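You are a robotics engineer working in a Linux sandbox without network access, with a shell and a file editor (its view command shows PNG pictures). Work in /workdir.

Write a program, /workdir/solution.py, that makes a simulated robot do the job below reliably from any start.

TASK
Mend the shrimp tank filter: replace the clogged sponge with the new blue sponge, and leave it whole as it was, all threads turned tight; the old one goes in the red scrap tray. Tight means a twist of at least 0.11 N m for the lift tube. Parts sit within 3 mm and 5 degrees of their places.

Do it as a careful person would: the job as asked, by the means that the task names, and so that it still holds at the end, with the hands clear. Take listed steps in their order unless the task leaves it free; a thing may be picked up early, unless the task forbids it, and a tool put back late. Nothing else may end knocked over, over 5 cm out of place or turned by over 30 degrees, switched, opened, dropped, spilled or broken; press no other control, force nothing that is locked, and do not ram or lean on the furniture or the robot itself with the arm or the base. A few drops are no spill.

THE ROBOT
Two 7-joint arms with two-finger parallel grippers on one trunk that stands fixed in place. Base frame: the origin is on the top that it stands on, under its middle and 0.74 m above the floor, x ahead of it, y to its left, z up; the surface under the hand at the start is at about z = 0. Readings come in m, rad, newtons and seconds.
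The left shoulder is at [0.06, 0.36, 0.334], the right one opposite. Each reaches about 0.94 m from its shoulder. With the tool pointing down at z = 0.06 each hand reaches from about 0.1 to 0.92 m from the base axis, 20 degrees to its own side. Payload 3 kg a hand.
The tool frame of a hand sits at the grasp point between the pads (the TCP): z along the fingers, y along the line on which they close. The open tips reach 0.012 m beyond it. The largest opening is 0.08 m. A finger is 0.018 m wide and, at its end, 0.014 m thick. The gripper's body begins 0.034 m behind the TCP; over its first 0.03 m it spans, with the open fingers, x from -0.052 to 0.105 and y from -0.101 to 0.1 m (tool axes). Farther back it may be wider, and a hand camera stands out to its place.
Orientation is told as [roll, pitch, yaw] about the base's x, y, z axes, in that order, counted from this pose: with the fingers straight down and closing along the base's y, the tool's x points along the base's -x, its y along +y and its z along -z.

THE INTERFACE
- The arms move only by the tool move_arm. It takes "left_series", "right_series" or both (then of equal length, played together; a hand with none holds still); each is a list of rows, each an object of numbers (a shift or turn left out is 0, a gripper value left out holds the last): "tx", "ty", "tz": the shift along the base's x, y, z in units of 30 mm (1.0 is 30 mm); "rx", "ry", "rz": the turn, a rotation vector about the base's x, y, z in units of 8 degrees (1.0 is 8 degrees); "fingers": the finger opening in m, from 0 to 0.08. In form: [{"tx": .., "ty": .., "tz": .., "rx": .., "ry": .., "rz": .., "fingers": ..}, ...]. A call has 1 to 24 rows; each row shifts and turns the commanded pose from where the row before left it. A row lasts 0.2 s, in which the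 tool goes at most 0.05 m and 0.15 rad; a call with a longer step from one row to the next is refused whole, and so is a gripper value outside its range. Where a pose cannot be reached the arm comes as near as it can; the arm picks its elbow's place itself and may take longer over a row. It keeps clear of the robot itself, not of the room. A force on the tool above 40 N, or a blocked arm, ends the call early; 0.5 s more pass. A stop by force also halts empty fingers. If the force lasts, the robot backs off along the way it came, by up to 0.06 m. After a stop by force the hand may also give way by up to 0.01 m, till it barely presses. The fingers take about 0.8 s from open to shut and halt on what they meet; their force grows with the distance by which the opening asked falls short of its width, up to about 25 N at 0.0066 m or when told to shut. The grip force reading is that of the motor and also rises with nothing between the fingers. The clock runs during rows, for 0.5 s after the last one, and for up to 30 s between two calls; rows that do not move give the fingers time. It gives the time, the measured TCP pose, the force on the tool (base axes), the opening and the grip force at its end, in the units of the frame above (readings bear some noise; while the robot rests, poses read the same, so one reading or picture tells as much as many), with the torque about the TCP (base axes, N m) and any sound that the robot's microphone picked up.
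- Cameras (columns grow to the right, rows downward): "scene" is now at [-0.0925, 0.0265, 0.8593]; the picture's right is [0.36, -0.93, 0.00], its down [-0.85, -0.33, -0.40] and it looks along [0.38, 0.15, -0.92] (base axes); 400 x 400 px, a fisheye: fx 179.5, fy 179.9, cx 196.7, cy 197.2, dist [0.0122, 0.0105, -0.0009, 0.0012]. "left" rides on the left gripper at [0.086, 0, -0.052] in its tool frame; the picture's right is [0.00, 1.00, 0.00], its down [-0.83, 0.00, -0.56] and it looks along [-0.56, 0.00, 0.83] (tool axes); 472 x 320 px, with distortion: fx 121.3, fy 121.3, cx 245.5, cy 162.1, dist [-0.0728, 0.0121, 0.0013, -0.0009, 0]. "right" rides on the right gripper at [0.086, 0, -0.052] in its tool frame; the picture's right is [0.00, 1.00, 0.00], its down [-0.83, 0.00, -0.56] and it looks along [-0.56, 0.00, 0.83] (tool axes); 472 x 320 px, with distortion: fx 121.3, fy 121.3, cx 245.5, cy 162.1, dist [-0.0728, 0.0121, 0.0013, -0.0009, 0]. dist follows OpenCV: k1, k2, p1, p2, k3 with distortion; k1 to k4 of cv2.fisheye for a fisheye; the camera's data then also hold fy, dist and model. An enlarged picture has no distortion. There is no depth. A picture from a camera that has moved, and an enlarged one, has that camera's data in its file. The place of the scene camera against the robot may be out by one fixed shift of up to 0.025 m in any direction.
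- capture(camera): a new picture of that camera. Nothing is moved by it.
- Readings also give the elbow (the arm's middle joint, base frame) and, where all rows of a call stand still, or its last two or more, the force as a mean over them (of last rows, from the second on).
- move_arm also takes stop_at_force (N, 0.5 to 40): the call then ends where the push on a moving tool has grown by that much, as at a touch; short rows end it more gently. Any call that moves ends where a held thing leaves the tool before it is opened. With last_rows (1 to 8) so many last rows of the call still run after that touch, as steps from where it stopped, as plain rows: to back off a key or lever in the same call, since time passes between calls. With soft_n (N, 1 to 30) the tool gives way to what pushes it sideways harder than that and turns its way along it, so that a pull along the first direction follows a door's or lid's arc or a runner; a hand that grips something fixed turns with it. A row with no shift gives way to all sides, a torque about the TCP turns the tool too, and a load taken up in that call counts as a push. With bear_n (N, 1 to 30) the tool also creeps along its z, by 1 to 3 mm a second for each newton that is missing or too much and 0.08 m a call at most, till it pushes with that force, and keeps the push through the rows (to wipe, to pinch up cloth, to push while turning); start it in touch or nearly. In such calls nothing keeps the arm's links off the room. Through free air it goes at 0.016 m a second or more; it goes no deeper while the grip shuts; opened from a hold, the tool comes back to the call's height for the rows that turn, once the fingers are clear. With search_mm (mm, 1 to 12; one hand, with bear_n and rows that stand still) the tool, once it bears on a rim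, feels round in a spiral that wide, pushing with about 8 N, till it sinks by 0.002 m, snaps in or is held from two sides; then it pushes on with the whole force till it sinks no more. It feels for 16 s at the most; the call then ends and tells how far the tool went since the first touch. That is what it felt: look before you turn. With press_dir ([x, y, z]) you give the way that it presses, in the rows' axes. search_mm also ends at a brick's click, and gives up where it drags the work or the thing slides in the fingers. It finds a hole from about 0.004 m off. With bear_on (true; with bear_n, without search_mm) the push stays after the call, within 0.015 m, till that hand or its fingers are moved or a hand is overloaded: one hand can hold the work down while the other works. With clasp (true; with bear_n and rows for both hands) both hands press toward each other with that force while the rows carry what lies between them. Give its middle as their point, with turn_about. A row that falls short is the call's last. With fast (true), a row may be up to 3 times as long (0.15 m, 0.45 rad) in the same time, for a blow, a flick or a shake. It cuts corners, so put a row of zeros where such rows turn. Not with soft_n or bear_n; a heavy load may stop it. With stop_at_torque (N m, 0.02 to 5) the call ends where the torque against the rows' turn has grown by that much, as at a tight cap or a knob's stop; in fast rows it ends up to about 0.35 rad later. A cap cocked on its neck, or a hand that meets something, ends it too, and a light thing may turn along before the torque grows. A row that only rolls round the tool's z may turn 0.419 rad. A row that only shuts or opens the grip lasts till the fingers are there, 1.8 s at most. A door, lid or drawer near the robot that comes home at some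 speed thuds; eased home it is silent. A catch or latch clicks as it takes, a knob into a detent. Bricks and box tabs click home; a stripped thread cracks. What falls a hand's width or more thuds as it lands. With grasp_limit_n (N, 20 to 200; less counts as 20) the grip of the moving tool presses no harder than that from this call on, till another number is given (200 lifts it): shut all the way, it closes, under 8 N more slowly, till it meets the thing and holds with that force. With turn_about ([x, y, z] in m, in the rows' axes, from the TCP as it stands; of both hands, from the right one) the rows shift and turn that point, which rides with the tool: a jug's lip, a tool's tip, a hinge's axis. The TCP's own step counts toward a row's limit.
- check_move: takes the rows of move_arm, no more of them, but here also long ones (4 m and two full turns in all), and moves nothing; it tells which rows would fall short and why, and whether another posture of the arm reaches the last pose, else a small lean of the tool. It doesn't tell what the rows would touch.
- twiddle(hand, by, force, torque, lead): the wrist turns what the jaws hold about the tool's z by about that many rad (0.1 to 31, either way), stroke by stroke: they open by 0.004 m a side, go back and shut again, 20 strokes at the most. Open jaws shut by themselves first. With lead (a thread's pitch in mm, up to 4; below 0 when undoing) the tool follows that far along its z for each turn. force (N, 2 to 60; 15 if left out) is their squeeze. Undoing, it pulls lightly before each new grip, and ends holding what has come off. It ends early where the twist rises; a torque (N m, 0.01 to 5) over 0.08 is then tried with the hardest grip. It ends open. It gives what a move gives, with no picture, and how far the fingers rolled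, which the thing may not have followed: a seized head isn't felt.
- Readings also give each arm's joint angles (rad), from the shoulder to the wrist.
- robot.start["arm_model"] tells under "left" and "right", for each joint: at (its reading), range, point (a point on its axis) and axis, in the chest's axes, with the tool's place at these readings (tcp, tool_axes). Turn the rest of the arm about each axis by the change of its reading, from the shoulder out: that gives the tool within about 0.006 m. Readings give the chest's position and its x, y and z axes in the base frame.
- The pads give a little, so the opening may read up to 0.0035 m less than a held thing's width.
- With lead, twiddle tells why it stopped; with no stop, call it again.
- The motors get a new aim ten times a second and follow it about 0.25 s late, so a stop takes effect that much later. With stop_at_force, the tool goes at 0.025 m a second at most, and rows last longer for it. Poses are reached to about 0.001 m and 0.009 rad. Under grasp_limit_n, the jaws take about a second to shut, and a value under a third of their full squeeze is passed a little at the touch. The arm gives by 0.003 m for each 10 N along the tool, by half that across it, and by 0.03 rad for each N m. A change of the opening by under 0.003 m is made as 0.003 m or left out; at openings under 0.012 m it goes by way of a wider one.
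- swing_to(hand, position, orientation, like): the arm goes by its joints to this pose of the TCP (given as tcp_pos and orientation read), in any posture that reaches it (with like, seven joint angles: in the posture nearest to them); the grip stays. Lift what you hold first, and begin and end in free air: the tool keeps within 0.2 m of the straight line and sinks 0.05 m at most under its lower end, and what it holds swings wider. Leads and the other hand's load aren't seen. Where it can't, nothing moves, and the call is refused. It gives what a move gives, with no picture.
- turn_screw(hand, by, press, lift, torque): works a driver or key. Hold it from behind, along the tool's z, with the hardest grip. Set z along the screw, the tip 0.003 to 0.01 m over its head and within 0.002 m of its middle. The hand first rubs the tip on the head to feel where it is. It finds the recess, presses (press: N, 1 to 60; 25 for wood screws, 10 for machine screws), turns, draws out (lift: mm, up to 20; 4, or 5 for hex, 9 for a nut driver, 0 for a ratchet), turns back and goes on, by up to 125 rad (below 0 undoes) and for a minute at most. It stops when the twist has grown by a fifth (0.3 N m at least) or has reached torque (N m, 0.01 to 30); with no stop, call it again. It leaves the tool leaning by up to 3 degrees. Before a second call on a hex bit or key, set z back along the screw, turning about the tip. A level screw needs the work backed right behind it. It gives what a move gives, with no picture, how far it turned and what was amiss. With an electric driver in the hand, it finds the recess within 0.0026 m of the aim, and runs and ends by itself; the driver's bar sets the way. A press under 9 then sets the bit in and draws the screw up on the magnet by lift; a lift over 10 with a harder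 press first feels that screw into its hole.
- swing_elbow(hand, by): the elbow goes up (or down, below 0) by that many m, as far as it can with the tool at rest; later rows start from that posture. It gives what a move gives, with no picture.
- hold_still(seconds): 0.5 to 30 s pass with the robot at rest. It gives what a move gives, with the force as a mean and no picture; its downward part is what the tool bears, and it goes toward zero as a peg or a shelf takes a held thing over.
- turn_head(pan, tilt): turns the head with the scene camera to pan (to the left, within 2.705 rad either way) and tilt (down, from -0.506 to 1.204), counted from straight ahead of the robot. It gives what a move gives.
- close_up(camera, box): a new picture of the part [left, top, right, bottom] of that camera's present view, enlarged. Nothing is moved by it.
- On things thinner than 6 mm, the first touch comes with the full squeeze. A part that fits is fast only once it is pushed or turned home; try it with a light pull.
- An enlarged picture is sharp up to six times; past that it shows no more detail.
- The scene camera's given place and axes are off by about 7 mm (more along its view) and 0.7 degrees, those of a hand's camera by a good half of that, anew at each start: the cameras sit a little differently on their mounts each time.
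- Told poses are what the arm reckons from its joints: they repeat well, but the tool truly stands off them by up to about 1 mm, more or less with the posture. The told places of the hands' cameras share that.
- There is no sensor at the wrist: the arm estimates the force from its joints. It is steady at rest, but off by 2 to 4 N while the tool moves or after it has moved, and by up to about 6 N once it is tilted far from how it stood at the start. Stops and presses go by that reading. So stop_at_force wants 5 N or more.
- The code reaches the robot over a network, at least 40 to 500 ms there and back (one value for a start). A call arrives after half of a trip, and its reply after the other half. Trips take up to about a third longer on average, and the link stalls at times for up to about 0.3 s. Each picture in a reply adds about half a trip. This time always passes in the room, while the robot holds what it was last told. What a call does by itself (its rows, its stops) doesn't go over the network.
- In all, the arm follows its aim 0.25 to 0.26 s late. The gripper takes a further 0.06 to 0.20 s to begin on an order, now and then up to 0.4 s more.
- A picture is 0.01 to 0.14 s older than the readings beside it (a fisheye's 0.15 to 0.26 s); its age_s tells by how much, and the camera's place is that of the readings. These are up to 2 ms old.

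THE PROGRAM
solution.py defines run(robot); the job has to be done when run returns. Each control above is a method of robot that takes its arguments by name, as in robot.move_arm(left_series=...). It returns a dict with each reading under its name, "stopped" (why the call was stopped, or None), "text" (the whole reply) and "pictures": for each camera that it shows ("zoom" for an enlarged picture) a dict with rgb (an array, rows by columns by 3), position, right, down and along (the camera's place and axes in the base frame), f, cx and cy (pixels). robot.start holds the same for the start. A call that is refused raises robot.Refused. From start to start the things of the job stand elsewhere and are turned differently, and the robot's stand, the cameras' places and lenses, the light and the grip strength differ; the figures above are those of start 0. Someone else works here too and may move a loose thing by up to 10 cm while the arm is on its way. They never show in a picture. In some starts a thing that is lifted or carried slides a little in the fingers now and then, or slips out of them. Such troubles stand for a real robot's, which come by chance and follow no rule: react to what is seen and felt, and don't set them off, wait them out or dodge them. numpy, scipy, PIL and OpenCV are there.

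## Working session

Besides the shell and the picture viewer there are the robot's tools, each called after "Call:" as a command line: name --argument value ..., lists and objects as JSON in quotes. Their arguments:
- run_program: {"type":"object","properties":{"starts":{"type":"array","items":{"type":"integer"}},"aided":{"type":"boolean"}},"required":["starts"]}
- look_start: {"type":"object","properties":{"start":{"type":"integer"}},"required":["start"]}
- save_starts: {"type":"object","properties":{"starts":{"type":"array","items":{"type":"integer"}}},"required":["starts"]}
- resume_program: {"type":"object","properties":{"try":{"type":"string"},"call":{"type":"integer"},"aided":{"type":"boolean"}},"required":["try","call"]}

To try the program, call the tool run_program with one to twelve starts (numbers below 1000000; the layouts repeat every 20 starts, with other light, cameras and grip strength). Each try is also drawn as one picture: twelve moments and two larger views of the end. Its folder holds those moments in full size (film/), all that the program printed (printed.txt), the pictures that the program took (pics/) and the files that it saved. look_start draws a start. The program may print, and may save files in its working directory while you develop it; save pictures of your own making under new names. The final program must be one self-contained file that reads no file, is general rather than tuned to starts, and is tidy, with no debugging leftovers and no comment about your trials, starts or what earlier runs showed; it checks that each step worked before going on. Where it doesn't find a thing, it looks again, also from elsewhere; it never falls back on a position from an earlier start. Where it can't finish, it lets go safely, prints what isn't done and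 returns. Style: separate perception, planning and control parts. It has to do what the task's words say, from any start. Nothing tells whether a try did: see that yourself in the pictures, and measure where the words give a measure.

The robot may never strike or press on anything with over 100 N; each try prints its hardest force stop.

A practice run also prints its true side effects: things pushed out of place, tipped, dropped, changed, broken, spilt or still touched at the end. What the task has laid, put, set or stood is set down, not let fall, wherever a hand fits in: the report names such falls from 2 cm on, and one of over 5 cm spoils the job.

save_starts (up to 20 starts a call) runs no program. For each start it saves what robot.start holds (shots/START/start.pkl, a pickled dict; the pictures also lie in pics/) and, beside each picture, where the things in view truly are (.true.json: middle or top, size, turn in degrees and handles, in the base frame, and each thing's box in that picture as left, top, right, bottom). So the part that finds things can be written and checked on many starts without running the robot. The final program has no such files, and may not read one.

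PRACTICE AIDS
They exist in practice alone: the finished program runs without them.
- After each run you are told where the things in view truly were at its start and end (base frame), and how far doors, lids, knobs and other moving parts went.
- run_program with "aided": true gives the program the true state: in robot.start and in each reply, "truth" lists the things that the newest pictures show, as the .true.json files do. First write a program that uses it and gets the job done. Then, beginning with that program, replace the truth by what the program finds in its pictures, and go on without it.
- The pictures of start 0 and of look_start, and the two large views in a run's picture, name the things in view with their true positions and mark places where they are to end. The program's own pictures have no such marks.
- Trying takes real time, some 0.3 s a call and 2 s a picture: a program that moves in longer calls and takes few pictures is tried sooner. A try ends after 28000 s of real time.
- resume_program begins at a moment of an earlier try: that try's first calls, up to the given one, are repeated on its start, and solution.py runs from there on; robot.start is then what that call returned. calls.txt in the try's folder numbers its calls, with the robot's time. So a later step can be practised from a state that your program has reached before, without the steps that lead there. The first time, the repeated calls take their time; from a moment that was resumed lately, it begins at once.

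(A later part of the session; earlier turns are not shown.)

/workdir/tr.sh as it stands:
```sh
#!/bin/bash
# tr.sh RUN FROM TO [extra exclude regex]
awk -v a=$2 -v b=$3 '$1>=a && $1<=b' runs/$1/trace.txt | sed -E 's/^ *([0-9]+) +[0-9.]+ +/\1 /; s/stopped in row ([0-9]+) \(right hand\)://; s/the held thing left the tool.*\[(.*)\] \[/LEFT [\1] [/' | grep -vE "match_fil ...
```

```bash
cd /workdir && grep -E "==|!!" runs/039_start76/trace.txt | sed -E 's/^ *([0-9]+) +[0-9.]+ +/\1 /' | cut -c1-90 | tr '\n' ';'; echo; ./tr.sh 039_start76 555 600 | head -30; tail -14 runs/039_start76/trace.txt | cut -c1-140; echo; tail -22 runs/040_start77/trace.txt | grep -vE "match_" | cut -c1-140
```

```text
392 == search ;399 == take clogged sponge ;413 == scrap clogged sponge;427 == take blue sponge ;443 == mount blue sponge;467 == take white sponge ;483 == mount white sponge;509 == take top plate ;524 == mount top plate;549 == take lift tube ;566 == mount lift tube;570 !! Setback('the lift tube has slipped from the hand');570 == back_off ;572 == search ;577 == take lift tube ;592 == park lift tube;604 == take lift tube ;623 == mount lift tube;946 == inspect ;
557 match_part lift tube score 0.90 err [ 0.1 -0.8 -0. ] tilt 0/0
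562 match_part lift tube score 0.86 err [ 1.  -1.3  0. ] tilt 0/0
565 check_hold lift tube d[1. 0. 1.] tilt 0.0 op 0.0210 f23.5 err [-0.4 -1.1 20.9] tilt 0/0
566 check_hold lift tube d[1.1 0.  0.9] tilt 0.0 op 0.0210 f23.5 err [-0.4 -1.1 20.8] tilt 0/0
566 == mount lift tube
569 STOP move_arm {}  LEFT [0.2304, -0.0308, 0.1678] [0.1, -0.4, 1.1]
570 !! Setback('the lift tube has slipped from the hand')
570 == back_off 
572 == search 
577 match_part lift tube score 0.85 err [ 48.2  90.8 -21.5] tilt 96/0
577 == take lift tube 
581 approach rel 360 tilt -20 at [284.2  72.3  17.4]
584 match_part lift tube score 0.83 err [ 47.7  90.7 -21.5] tilt 96/0
588 match_part lift tube score 0.80 err [ 47.6  91.  -20.7] tilt 96/0
591 check_hold lift tube d[-44.9   0.   33.2] tilt 76.0 op 0.0199 f23.6 err [48.2 90.9 -0.3] tilt 96/0
592 check_hold lift tube d[-44.8   0.   33.1] tilt 76.0 op 0.0199 f23.6 err [48.2 90.9 -0.4] tilt 96/0
592 == park lift tube
595 approach rel 320 tilt 76 at [311.7 148.5  47.1]
597 check_hold lift tube d[-44.7   0.   33.3] tilt 76.0 op 0.0199 f24.3 err [ 84.9 180.4  30.8] tilt 0/0
600 STOP move_arm {'stop_at_force': 6}  the force on the tool changed by as muc [0.312, 0.1498, 0.0477] [0.1, -1.3, 0.5]
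 934 1042.5    twist True slid 2.2 head 343 z 0.1685 F 0.4 T 0.0
 937 1046.9    twist False slid 0.3 head 323 z 0.1680 F -0.2 T -0.09
 939 1049.0     STOP move_arm {'stop_at_torque': 0.25} stopped in row 2 (right hand): the torque grew by the amount asked; th [0.2065, 0.237
 939 1049.0    twist True slid 0.5 head 321 z 0.1675 F 1.5 T -0.05
 942 1052.7    twist False slid 1.4 head 301 z 0.1659 F 0.3 T -0.11
 942 1052.7   screw_on (True, np.True_)
 944 1054.0     match_filter score 0.86
 944 1054.0    check_filter ferr [ 11.2 -26.1] y-74
 944 1054.0    match_on_stem lift tube score 0.87 z 0.1224 err [-20.8 265.9 122.4] tilt 0/0
 944 1054.0   measure_tube rise 0.0004 [[0.23, -0.03, 0.035] y-160 t0]
 946 1057.3 == inspect 
 951 1063.9   match_filter score 0.91
 951 1063.9  check_filter ferr [ 10.7 -26.5] y-74
 951 1063.9 PRINT The filter is mended and the clogged sponge is in the scrap tray.

 783  928.0    twist True slid 1.1 head 327 z 0.1659 F 1.7 T 0.05
 786  931.6    twist False slid 1.7 head 307 z 0.1640 F 2.4 T -0.07
 786  931.6   screw_on (True, np.False_)
 788  932.8    check_filter ferr [ 0.7 -1.3] y17
 788  932.8   measure_tube rise 0.0003 [[0.272, 0.183, 0.157] y-63 t0]
 791  936.1    check_filter ferr [ 1.2 -0.5] y17
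 791  936.1   measure_tube rise -0.0001 [[0.272, 0.183, 0.157] y-63 t0]
 795  943.0    twist False slid 3.8 head 369 z 0.1654 F 1.7 T 0.04
 798  946.6    twist False slid 2.4 head 349 z 0.1628 F 3.1 T -0.06
 798  946.6   screw_on (True, np.True_)
 800  948.8    check_filter ferr [ 0.8 -0.2] y16
 800  948.8   measure_tube rise -0.0003 [[0.272, 0.18, 0.157] y-64 t0]
 802  951.4 == inspect 
 807  959.2  check_filter ferr [-0.6  0.3] y16
 807  959.2 PRINT The filter is mended and the clogged sponge is in the scrap tray.
```

View /workdir/runs/039_start76/film.png

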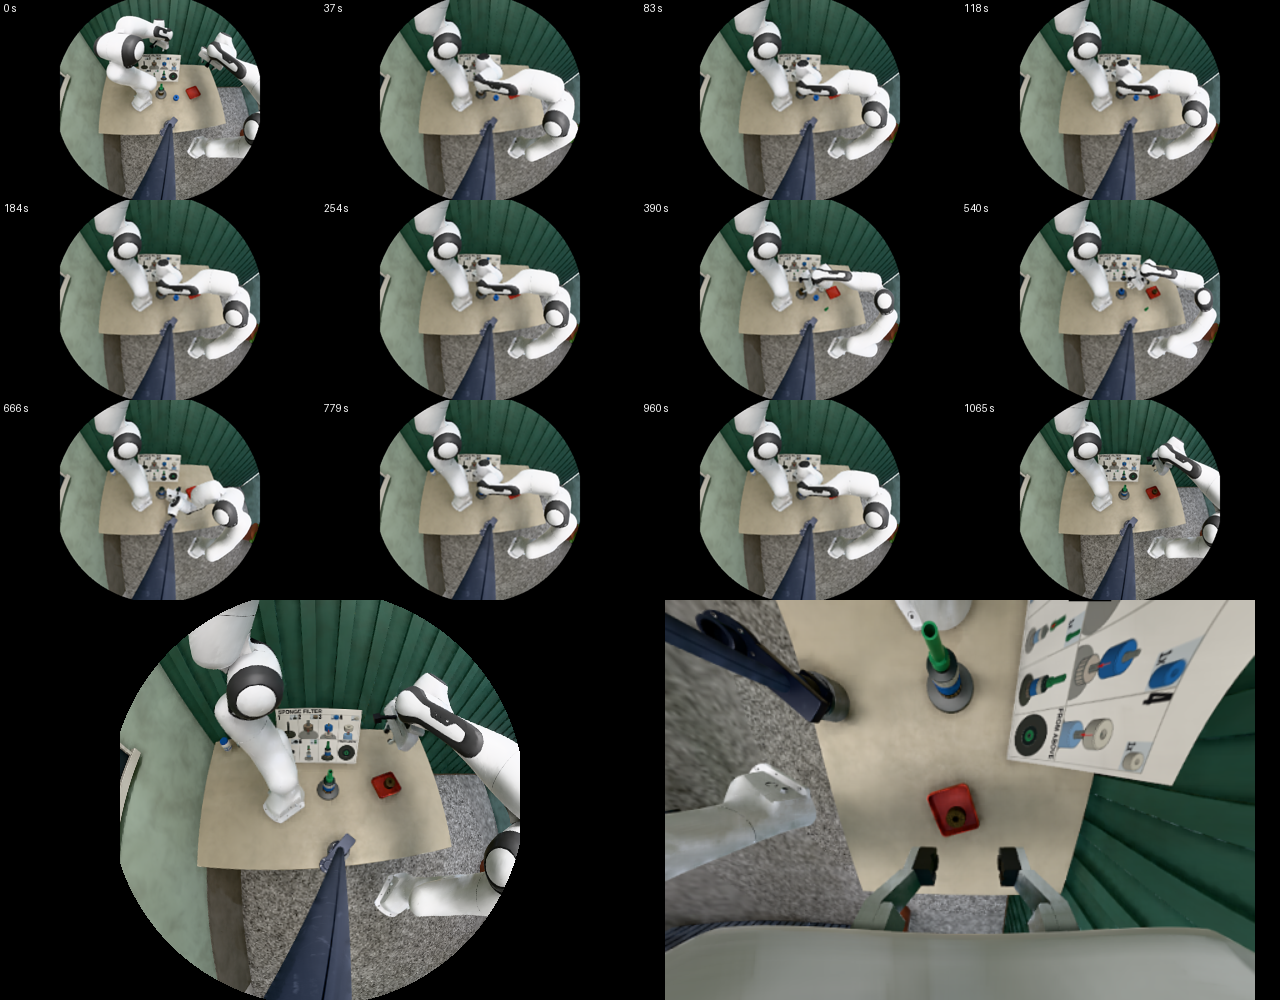

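```bash
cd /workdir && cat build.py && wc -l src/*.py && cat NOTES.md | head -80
```

```text
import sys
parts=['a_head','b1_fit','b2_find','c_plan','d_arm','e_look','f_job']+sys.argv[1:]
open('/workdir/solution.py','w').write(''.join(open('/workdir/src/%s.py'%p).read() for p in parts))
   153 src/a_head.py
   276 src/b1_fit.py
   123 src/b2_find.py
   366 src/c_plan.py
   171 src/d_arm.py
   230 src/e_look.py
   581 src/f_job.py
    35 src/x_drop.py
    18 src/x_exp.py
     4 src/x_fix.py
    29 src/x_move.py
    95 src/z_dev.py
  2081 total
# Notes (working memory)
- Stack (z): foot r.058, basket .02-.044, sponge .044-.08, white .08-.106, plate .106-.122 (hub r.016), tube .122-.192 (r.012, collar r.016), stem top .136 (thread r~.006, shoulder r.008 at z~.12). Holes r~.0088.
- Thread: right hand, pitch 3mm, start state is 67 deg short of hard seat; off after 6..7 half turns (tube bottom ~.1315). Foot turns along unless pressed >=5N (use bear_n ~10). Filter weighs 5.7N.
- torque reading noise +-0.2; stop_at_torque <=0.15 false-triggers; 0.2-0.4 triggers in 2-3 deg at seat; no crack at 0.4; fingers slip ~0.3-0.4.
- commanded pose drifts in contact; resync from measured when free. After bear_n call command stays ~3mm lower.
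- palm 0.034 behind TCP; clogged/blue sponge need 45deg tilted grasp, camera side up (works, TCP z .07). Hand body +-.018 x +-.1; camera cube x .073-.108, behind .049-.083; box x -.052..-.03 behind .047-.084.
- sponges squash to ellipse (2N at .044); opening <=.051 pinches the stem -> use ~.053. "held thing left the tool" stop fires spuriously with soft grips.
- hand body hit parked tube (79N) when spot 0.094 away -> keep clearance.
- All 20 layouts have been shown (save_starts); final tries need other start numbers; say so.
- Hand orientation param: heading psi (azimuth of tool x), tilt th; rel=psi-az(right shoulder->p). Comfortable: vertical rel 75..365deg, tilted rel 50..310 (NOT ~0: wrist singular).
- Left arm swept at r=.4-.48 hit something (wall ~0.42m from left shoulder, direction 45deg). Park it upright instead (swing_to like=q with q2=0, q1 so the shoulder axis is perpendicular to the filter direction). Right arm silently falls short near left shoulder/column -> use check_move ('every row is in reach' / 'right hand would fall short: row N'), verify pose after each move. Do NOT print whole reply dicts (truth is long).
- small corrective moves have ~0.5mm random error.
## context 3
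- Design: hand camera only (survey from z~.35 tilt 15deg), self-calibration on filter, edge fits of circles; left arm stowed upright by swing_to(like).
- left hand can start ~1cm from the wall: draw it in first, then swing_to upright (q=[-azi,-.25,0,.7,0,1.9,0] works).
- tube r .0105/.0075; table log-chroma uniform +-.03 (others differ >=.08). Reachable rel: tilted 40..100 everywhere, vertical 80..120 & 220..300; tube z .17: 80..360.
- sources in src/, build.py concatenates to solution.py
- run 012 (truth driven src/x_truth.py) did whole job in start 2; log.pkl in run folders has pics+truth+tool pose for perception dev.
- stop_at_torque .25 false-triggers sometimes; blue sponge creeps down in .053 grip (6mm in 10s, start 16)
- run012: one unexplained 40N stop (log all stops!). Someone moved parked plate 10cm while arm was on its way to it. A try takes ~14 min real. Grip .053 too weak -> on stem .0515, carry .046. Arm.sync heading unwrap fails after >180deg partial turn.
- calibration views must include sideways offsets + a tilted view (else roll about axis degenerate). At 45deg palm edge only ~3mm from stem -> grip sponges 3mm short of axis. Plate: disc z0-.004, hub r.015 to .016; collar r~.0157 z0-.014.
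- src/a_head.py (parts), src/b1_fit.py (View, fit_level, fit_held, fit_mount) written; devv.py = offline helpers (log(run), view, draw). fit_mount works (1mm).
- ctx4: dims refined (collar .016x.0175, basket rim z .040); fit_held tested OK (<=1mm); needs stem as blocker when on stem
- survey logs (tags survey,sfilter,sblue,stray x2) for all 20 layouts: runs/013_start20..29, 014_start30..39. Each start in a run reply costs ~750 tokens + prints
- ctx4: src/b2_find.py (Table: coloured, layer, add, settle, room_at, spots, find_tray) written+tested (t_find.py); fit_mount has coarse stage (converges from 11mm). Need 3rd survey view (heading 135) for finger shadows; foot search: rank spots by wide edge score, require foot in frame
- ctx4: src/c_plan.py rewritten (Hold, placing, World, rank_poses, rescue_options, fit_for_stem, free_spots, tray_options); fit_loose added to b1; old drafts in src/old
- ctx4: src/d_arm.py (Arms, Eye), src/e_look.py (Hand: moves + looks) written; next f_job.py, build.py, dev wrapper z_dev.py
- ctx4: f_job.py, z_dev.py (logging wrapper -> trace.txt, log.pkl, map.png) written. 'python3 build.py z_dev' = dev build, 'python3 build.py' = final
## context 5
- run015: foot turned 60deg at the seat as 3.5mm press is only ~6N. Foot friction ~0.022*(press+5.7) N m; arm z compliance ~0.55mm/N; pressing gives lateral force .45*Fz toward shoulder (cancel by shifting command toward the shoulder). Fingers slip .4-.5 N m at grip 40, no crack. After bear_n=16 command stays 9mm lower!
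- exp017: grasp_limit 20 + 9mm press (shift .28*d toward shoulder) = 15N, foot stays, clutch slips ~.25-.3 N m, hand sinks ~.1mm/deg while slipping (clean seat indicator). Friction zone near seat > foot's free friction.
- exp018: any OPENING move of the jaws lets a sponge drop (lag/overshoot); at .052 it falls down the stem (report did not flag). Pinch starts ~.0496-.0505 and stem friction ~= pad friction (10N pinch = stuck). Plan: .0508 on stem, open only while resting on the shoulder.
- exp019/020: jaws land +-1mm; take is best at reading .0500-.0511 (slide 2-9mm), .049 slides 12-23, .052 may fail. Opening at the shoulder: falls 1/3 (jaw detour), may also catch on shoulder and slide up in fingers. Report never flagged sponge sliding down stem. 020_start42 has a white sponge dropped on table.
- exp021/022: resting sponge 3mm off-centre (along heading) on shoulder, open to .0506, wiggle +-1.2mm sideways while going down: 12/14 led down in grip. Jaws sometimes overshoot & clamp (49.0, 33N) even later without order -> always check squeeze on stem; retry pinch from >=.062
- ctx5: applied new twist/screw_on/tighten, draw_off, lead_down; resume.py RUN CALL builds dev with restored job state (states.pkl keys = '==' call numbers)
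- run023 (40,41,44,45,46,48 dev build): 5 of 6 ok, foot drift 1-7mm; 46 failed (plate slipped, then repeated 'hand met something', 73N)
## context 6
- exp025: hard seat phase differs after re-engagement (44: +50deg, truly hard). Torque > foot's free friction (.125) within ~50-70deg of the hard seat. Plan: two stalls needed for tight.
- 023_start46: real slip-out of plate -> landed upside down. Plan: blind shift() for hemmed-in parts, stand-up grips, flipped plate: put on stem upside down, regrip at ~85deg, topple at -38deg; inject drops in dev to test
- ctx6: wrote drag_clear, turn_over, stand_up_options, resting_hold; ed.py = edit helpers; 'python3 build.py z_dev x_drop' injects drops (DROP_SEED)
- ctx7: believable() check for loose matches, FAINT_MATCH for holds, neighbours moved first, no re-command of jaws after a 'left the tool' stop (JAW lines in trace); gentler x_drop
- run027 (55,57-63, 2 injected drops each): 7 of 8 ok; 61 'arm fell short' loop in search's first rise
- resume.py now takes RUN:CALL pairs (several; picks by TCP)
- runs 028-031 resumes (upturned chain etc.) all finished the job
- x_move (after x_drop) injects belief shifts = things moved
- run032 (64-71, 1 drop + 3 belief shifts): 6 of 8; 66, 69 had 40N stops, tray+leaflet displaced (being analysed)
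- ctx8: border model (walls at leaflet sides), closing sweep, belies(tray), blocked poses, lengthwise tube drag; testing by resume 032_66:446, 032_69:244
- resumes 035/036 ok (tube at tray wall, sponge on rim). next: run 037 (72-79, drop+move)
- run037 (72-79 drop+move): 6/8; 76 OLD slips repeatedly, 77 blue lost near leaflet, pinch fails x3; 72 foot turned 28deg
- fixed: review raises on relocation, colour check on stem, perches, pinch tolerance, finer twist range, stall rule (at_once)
```

```bash
cd /workdir && cat src/a_head.py src/b1_fit.py
```

```text
"""Mends the shrimp tank filter with the right arm.

The lift tube is unscrewed, the top plate and the white sponge are laid aside, the clogged sponge goes
into the scrap tray, and the filter is built up again round the blue sponge and screwed tight.
Everything is found with the right hand's camera. Lengths are in m, angles in rad, in the base frame.
"""
import math
from collections import Counter, namedtuple
from functools import partial
from itertools import islice

import cv2
import numpy as np
from scipy import ndimage
from scipy.optimize import least_squares
from scipy.spatial.transform import Rotation

# ======================================================================================
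# The things and the hand
# ======================================================================================

UP = np.array([0.0, 0.0, 1.0])
deg = math.radians

# A turned shape about its z axis. Solids are (bore, radius, bottom, top), rims (radius, height).
Shape = namedtuple("Shape", "solids rims")
# How a part is taken: the TCP's height over its underside and distance short of its axis, the hand's
# tilt, the opening to come with, and the opening while it is carried.
Grip = namedtuple("Grip", "height short tilt wide shut")
# A part of the filter; seat is the height of its underside when it is in its place.
Part = namedtuple("Part", "name colour radius height seat soft shape grip")
# A shape in the room: the middle of its underside, and its axes as columns.
Body = namedtuple("Body", "shape pos axes")
# The hand: the TCP, the azimuth of the tool's x, and the fingers' tilt from straight down toward it.
Pose = namedtuple("Pose", "pos heading tilt")
# The scrap tray: its middle on the table and the azimuth of its long side.
Tray = namedtuple("Tray", "pos azimuth")

BORE = 0.009
STEM_TOP = 0.136
SHOULDER = 0.120
THREAD_LEAD = 0.003 / (2 * math.pi)
THREAD_LENGTH = 0.009
TRAY_HALF = np.array([0.07, 0.06])
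TRAY_RIM, TRAY_FLOOR = 0.03, 0.004
SLIDING_GRIP = 0.0506  # the opening that holds a sponge without clamping it on the stem


def sponge(name, colour, height, seat, grip_height):
    low, high = 0.001, height - 0.001
    shape = Shape(((BORE, 0.028, low, high),), ((0.028, low), (0.028, high), (BORE, 0.0), (BORE, height)))
    return Part(name, colour, 0.028, height, seat, True, shape, Grip(grip_height, 0.003, deg(45), 0.08, 0.046))


OLD = sponge("clogged sponge", "brown", 0.036, 0.044, 0.021)
NEW = sponge("blue sponge", "blue", 0.036, 0.044, 0.021)
WHITE = sponge("white sponge", "white", 0.026, 0.080, 0.018)
PLATE = Part("top plate", "dark", 0.028, 0.016, 0.106, False,
             Shape(((BORE, 0.028, 0.0, 0.004), (BORE, 0.015, 0.004, 0.016)),
                   ((0.028, 0.0), (0.028, 0.004), (0.015, 0.016), (BORE, 0.016))),
             Grip(0.0185, 0.0, 0.0, 0.06, 0.029))
UPTURNED = PLATE._replace(shape=Shape(((BORE, 0.015, 0.0, 0.012), (BORE, 0.028, 0.012, 0.016)),
                                      ((0.015, 0.0), (0.028, 0.012), (0.028, 0.016), (BORE, 0.016))),
                          grip=Grip(0.019, 0.0, 0.0, 0.08, 0.055))
TUBE = Part("lift tube", "green", 0.016, 0.070, 0.122, False,
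            Shape(((0.0, 0.016, 0.0, 0.0175), (0.0, 0.0105, 0.0175, 0.070)),
                  ((0.016, 0.0), (0.016, 0.0175), (0.0105, 0.070), (0.0075, 0.070))),
            Grip(0.048, 0.0, 0.0, 0.05, 0.020))
FOOT = Shape(((0.0, 0.0575, 0.004, 0.0065), (0.0, 0.028, 0.020, 0.040), (0.0, 0.008, 0.040, SHOULDER),
              (0.0, 0.0057, SHOULDER, 0.135)),
             ((0.0575, 0.0065), (0.028, 0.040), (0.008, SHOULDER), (0.0051, STEM_TOP)))
REBUILT = (NEW, WHITE, PLATE, TUBE)


class Setback(Exception):
    """A step went wrong in a way that a new look and a new attempt may mend."""


def sides_of(part):
    """The ways up in which a part may be found, as far as they differ."""
    return (PLATE, UPTURNED) if part in (PLATE, UPTURNED) else (part,)


def wrap(angle):
    return (angle + math.pi) % (2 * math.pi) - math.pi


def level(azimuth):
    return np.array([math.cos(azimuth), math.sin(azimuth), 0.0])


def turned(rotvec):
    return Rotation.from_rotvec(rotvec).as_matrix()


def span(a, b):
    """The distance between points as seen from above."""
    return np.linalg.norm((np.asarray(a) - b)[..., :2], axis=-1)


def tool_axes(heading, tilt):
    x = math.cos(tilt) * level(heading) + math.sin(tilt) * UP
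    z = math.sin(tilt) * level(heading) - math.cos(tilt) * UP
    return np.column_stack([x, np.cross(z, x), z])


def standing(shape, pos):
    return Body(shape, np.asarray(pos, float), np.eye(3))


def middle(part, body):
    return body.pos + body.axes[:, 2] * part.height / 2


def upended(part, body, shape):
    """The same body, described from its other end."""
    return Body(shape, body.pos + body.axes[:, 2] * part.height, body.axes * [-1, 1, -1])


def lean_of(body):
    return math.acos(np.clip(body.axes[2, 2], -1, 1))


def hull_points(body):
    """Points all round the outside of a body."""
    a = np.linspace(0, 2 * math.pi, 16, endpoint=False)
    rings = [np.c_[r * np.cos(a), r * np.sin(a), np.full(len(a), z)]
             for _, r, bottom, top in body.shape.solids for z in (bottom, (bottom + top) / 2, top)]
    return body.pos + np.vstack(rings) @ body.axes.T


def beyond_rim(tray, points):
    """How far outside the tray's rim points lie, as seen from above."""
    sides = np.column_stack([level(tray.azimuth), level(tray.azimuth + math.pi / 2)])
    return (np.abs((points - tray.pos) @ sides) - TRAY_HALF).max(-1)


def hand_boxes(opening):
    """Boxes round the fingers, palm, camera and wrist, as x, y and z ranges in the tool frame."""
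    half = opening / 2
    boxes = []
    for side in (-1, 1):
        boxes.append(((-0.009, 0.009), sorted((side * half, side * (half + 0.014))), (-0.010, 0.012)))
        boxes.append(((-0.011, 0.011), sorted((side * half, side * (half + 0.028))), (-0.034, -0.010)))
    boxes += [((-0.020, 0.020), (-0.103, 0.103), (-0.060, -0.034)),
              ((-0.030, 0.030), (-0.103, 0.103), (-0.100, -0.060)),
              ((-0.052, -0.028), (-0.017, 0.017), (-0.085, -0.047)),
              ((0.020, 0.073), (-0.015, 0.015), (-0.085, -0.060)),
              ((0.073, 0.108), (-0.022, 0.022), (-0.085, -0.049)),
              ((-0.046, 0.046), (-0.090, 0.090), (-0.140, -0.100)),
              ((-0.060, 0.060), (-0.060, 0.060), (-0.270, -0.140))]
    return np.array(boxes)


# ======================================================================================
# Perception
# ======================================================================================

# The result of laying a model on a picture: where it is and how well its edges match, from 0 to 1.
Match = namedtuple("Match", "body score")


def sample(image, pixels):
    """The image's values at pixels given as an array of (column, row) pairs."""
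    count = pixels.size // 2
    grid = np.resize(pixels.astype(np.float32), (count // 256 + 1, 256, 2))
    values = cv2.remap(image, grid, None, cv2.INTER_LINEAR, borderMode=cv2.BORDER_REPLICATE)
    return values.reshape(-1, image.shape[2])[:count].reshape(pixels.shape[:-1] + image.shape[2:])


class View:
    """One picture of the hand's camera, and how the hand stood for it."""

    def __init__(self, picture, tool_pos, tool_frame, opening, mount):
        self.picture = picture
        self.tool_pos, self.tool_frame, self.opening = tool_pos, tool_frame, opening
        self.image = cv2.GaussianBlur(np.asarray(picture["rgb"], np.float32), (0, 0), 0.9)
        self.size = np.array(self.image.shape[1::-1])
        self.grains = {}
        self.seat_camera(mount)

    def seat_camera(self, mount):
        """Corrects the told place of the camera by the mount's shift and turn, in the camera's axes."""
        told = np.column_stack([self.picture[k] for k in ("right", "down", "along")])
        self.pos = self.picture["position"] + told @ mount[:3]
        self.axes = told @ turned(mount[3:])

    def project(self, points):
        p = self.picture
        local = (points - self.pos) @ self.axes
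        x, y = (np.clip(local[..., k] / np.maximum(local[..., 2], 1e-4), -3.0, 3.0) for k in (0, 1))
        if p.get("dist") is not None:
            k1, k2, p1, p2, k3 = p["dist"]
            rr = x * x + y * y
            gain = 1 + rr * (k1 + rr * (k2 + rr * k3))
            x, y = x * gain + 2 * p1 * x * y + p2 * (rr + 2 * x * x), y * gain + 2 * p2 * x * y + p1 * (rr + 2 * y * y)
        return np.stack([p["cx"] + p["f"] * x, p["cy"] + p.get("fy", p["f"]) * y], -1)

    def scale(self, point):
        """Pixels to the metre at a point."""
        return self.picture["f"] / max((point - self.pos) @ self.axes[:, 2], 0.02)

    def shows(self, points, bodies=()):
        """Which points lie in the frame and are hidden neither by the hand nor by the bodies."""
        pixels = self.project(points)
        seen = ((pixels > 2) & (pixels < self.size - 3)).all(1)
        start = (points - self.tool_pos) @ self.tool_frame
        ray = (self.pos - points) @ self.tool_frame + 1e-9
        for box in hand_boxes(self.opening)[:6]:
            a, b = (box[:, 0] - 0.002 - start) / ray, (box[:, 1] + 0.002 - start) / ray
            seen &= np.minimum(a, b).max(1).clip(0) >= np.maximum(a, b).min(1).clip(None, 1)
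        for body in bodies:
            inverse = np.linalg.inv(body.axes).T
            start, ray = (points - body.pos) @ inverse, (self.pos - points) @ inverse + 1e-9
            nearest = -(start[:, :2] * ray[:, :2]).sum(1) / (ray[:, :2] ** 2).sum(1)
            for bore, radius, bottom, top in body.shape.solids:
                enter, leave = np.sort([(z - start[:, 2]) / ray[:, 2] for z in (bottom + 2e-4, top - 2e-4)], 0).clip(0, 1)
                off = [span(start + t[:, None] * ray, 0) for t in (enter, leave, np.clip(nearest, enter, leave))]
                seen &= ~((leave > enter) & (off[2] < radius - 2e-4) & (np.maximum(off[0], off[1]) > bore + 2e-4))
        return seen

    def grain(self, blur):
        """At each pixel the direction of the edge there, as a doubled angle, shrunk where it is faint."""
        blur = max(1, round(blur))
        if blur not in self.grains:
            image = np.sqrt(self.image + 4) * 16
            dx, dy = (cv2.Sobel(image, -1, *order, scale=1 / 8) for order in ((1, 0), (0, 1)))
            tensor = np.dstack([(dx * dx - dy * dy).sum(2), (2 * dx * dy).sum(2), (dx * dx + dy * dy).sum(2)])
            tensor = cv2.GaussianBlur(tensor, (0, 0), blur)
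            self.grains[blur] = tensor[..., :2] / (tensor[..., 2:] + 3 * np.median(tensor[..., 2]))
        return self.grains[blur]


def outline(view, body, others=()):
    """The visible rims and side lines of a body: points and their tangents, in the body's own frame."""
    points, tangents = [], []
    for radius, height in body.shape.rims:
        a = np.linspace(0, 2 * math.pi, int(24 + 1400 * radius), endpoint=False)
        points.append(np.c_[radius * np.cos(a), radius * np.sin(a), np.full(len(a), height)])
        tangents.append(np.c_[-np.sin(a), np.cos(a), np.zeros(len(a))])
    eye = np.linalg.solve(body.axes, view.pos - body.pos)
    for _, radius, bottom, top in body.shape.solids:
        steep = span(eye, 0) / np.linalg.norm(eye - UP * top)
        heights = np.linspace(bottom, top, int((top - bottom) * steep / 0.002) + 2)[1:-1]
        if span(eye, 0) > 1.2 * radius and len(heights):
            for side in (-1, 1):
                a = math.atan2(eye[1], eye[0]) + side * math.acos(radius / span(eye, 0))
                points.append(radius * level(a) + heights[:, None] * UP)
                tangents.append(np.tile(UP, (len(heights), 1)))
    points, tangents = np.vstack(points), np.vstack(tangents)
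    seen = view.shows(body.pos + points @ body.axes.T, [body, *others])
    return points[seen], tangents[seen]


def trace(view, bodies, blockers=()):
    """The bodies' outlines in a view: own-frame points for each body, room points, pixel normals."""
    own, points, tips = [], [], []
    for k, body in enumerate(bodies):
        local, tangents = outline(view, body, [*bodies[:k], *bodies[k + 1:], *blockers])
        own.append(local)
        points.append(body.pos + local @ body.axes.T)
        tips.append(points[-1] + 1e-4 * tangents @ body.axes.T)
    points = np.vstack(points)
    along = view.project(np.vstack(tips)) - view.project(points)
    return own, points, np.c_[along[:, 1], -along[:, 0]] / (np.linalg.norm(along, axis=1, keepdims=True) + 1e-12)


def edge_scores(view, bodies, shifts, blur, blockers=()):
    """How well the picture's edges run along the bodies' outline, for each shift of the bodies."""
    _, points, normals = trace(view, bodies, blockers)
    if len(points) < 15:
        return np.zeros(len(shifts))
    grain = sample(view.grain(blur * view.scale(points.mean(0))), view.project(points + shifts[:, None]))
    doubled = np.c_[normals[:, 0] ** 2 - normals[:, 1] ** 2, 2 * normals[:, 0] * normals[:, 1]]
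    return (grain * doubled).sum(2).mean(1)


def shift_grid(reach, step, *directions):
    ticks = np.arange(-reach, reach + step / 2, step)
    return np.stack(np.meshgrid(*[ticks] * len(directions)), -1).reshape(-1, len(directions)) @ np.array(directions)


def find_edges(view, pixels, normals, reach):
    """The strongest nearby edge along each normal, to a fraction of a pixel, and its weight."""
    steps = np.arange(-math.ceil(reach) - 1, math.ceil(reach) + 1.1, 0.5)
    line = pixels[:, None] + steps[:, None] * normals[:, None]
    sideways = normals[:, None, ::-1] * [1, -1]
    profile = sum(sample(view.image, line + k * sideways) for k in (-1.5, 0.0, 1.5)) / 3
    slope = np.linalg.norm(profile[:, 2:] - profile[:, :-2], axis=2)
    before, at, after = slope[:, :-2], slope[:, 1:-1], slope[:, 2:]
    merit = np.where((at >= before) & (at > after), at, 0) * np.exp(-(steps[2:-2] / reach) ** 2)
    pick = np.arange(len(pixels)), merit.argmax(1)
    offset = steps[2:-2][pick[1]] + 0.25 * (before - after)[pick] / np.minimum((before - 2 * at + after)[pick], -1e-6)
    weight = np.where(merit[pick] > 0, at[pick] ** 2 / (at[pick] ** 2 + 9), 0)
    return pixels + np.where(weight > 0, offset, 0)[:, None] * normals, weight


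def fit_edges(views, place, spread, blockers=(), start=0.0, reaches=(0.002, 0.001, 0.0006, 0.0004)):
    """Finds the numbers for which place(numbers, k), a list of bodies, lies on the edges of view k.

    The numbers are expected to lie within their spread of zero.
    """
    spread = np.array(spread, float)
    x = start / spread
    for reach in reaches:
        marks = []
        for k, view in enumerate(views):
            own, points, normals = trace(view, place(x * spread, k), blockers)
            if len(points) >= 15:
                pixels = max(1.5, reach * view.scale(points.mean(0)))
                marks.append((k, own, normals, pixels / 3, *find_edges(view, view.project(points), normals, pixels)))
        if not marks:
            break

        def misses(y):
            found = []
            for k, own, normals, unit, edges, _ in marks:
                points = np.vstack([b.pos + local @ b.axes.T for b, local in zip(place(y * spread, k), own)])
                found.append(((views[k].project(points) - edges) * normals).sum(1) / unit)
            return np.concatenate(found)

        miss = misses(x)
        slopes = np.column_stack([(misses(x + 0.01 * e) - miss) / 0.01 for e in np.eye(len(x))])
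        step = np.zeros(len(x))
        for _ in range(6):
            weight = 0.3 * np.concatenate([m[5] for m in marks]) / (1 + (miss + slopes @ step) ** 2)
            step = -np.linalg.solve((slopes.T * weight) @ slopes + np.eye(len(x)), (slopes.T * weight) @ miss + x)
        x = x + step
    return x * spread


def judged(view, bodies, blockers=()):
    return Match(bodies[0], edge_scores(view, bodies, np.zeros((1, 3)), 0.0, blockers)[0])


def moved(bodies, shift):
    return [b._replace(pos=b.pos + shift) for b in bodies]


def fit_level(view, bodies, reach, blockers=(), rise=1e-6):
    """Slides bodies over the table, by up to reach, until they lie on the picture's edges."""
    step = max(0.001, 1 / view.scale(bodies[0].pos), reach / 12)
    shifts = shift_grid(reach, step, level(0), level(math.pi / 2))
    bodies = moved(bodies, shifts[edge_scores(view, bodies, shifts, 0.7 * step, blockers).argmax()])
    shift = fit_edges([view], lambda x, _: moved(bodies, x), [0.003, 0.003, rise], blockers)
    return judged(view, moved(bodies, shift), blockers)


def resting(part, spot, azimuth, lean):
    """A part with its middle over a spot, leaning toward an azimuth and just touching the spot's level."""
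    axes = turned(lean * level(azimuth + math.pi / 2))
    body = Body(part.shape, spot - axes[:, 2] * part.height / 2, axes)
    return body._replace(pos=body.pos + UP * (spot[2] - hull_points(body)[:, 2].min()))


def fit_loose(view, part, spot, reach, blockers=()):
    """Finds a part near a spot, whether it stands there or has fallen over."""
    upright = fit_level(view, [standing(part.shape, spot)], reach, blockers)
    if upright.score > 0.72:
        return upright
    leans = [deg(15), deg(35), deg(60), deg(96 if part is TUBE else 90)]
    guesses = [resting(part, spot, a, lean) for lean in leans for a in np.arange(0, 2 * math.pi, deg(15))]
    shifts = shift_grid(reach, 0.002, level(0), level(math.pi / 2))
    scores = np.array([edge_scores(view, [guess], shifts, 0.0015, blockers) for guess in guesses])
    matches = [upright._replace(score=upright.score + 0.05)]
    for k in np.argsort(-scores.max(1))[:5]:
        guess = guesses[k]
        centre = middle(part, guess) + shifts[scores[k].argmax()]

        def place(x, _):
            axes = turned(guess.axes[:, :2] @ x[3:]) @ guess.axes
            return [Body(part.shape, centre + x[:3] - axes[:, 2] * part.height / 2, axes)]

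        numbers = fit_edges([view], place, [0.003, 0.003, 0.003, 0.15, 0.15], blockers,
                            reaches=(0.003, 0.002, 0.002, 0.001, 0.0006))
        matches.append(judged(view, place(numbers, 0), blockers))
    return max(matches, key=lambda m: m.score)


def fit_held(view, part, guess, blockers=(), wide=False):
    """Finds a part between the fingers, where it may have slid or turned about the line of the grip."""
    x, y, z = view.tool_frame.T
    axis = guess.axes[:, 2] - y * (guess.axes[:, 2] @ y)
    axis /= np.linalg.norm(axis)
    squash = min(1.0, view.opening / (2 * part.radius)) if part.soft else 1.0

    def posed(shift, lean, roll=0.0, wider=0.0, longer=0.0):
        turn = turned(y * lean + np.cross(y, axis) * roll)
        axes = turn @ np.column_stack([np.cross(y, axis) * (1 + longer), y * (squash + wider), axis])
        return Body(part.shape, view.tool_pos + shift + turn @ (guess.pos - view.tool_pos), axes)

    shifts = shift_grid(0.016 if wide else 0.004, 0.001, x, z)
    leans = np.arange(-deg(40), deg(41), deg(5)) if wide else [0.0]
    scores = np.array([edge_scores(view, [posed(0, lean)], shifts, 0.0007, blockers) for lean in leans])
    soft = 0.02 if part.soft else 1e-6
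    matches = []
    for k in np.argsort(-scores.max(1))[:3]:
        shift, lean = shifts[scores[k].argmax()], leans[k]
        place = lambda v, _: [posed(shift + view.tool_frame @ v[:3], lean + v[3], *v[4:])]
        numbers = fit_edges([view], place, [0.003, 0.002, 0.003, 0.05, 0.01, soft, soft], blockers)
        matches.append(judged(view, place(numbers, 0), blockers))
    return max(matches, key=lambda m: m.score)


def fit_mount(views, bodies):
    """Finds how the camera truly sits on the hand from several views of the filter as it stands.

    The numbers are the mount's shift and turn, the filter's shift, and a small shift for each view,
    as the arm's told poses are a little off.
    """
    spread = np.array([0.003] * 3 + [0.006] * 3 + [0.01] * 2 + [0.0003] * (3 * len(views)))
    shifts = shift_grid(0.016, 0.002, *np.eye(3))
    ends = bodies[0].pos + UP * np.array([[0.0], [STEM_TOP]])
    seen = [view.project(ends + shifts[edge_scores(view, bodies, shifts, 0.0014).argmax()]) for view in views]

    def shift_in(x, k):
        views[k].seat_camera(x[:6])
        return np.r_[x[6:8], 0] + x[8 + 3 * k:11 + 3 * k]

    def misses(y):
        pixels = [view.project(ends + shift_in(y * spread, k)) for k, view in enumerate(views)]
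        return np.r_[y, np.ravel([(a - b) / view.scale(ends[0]) / 0.0015 for a, b, view in zip(pixels, seen, views)])]

    def place(x, k):
        return moved(bodies, shift_in(x, k))

    rough = least_squares(misses, np.zeros(len(spread)), loss="soft_l1").x * spread
    x = fit_edges(views, place, spread, start=rough, reaches=(0.003, 0.002, 0.002, 0.001, 0.0006, 0.0004, 0.0004))
    return x[:6], [judged(view, place(x, k)) for k, view in enumerate(views)]
```

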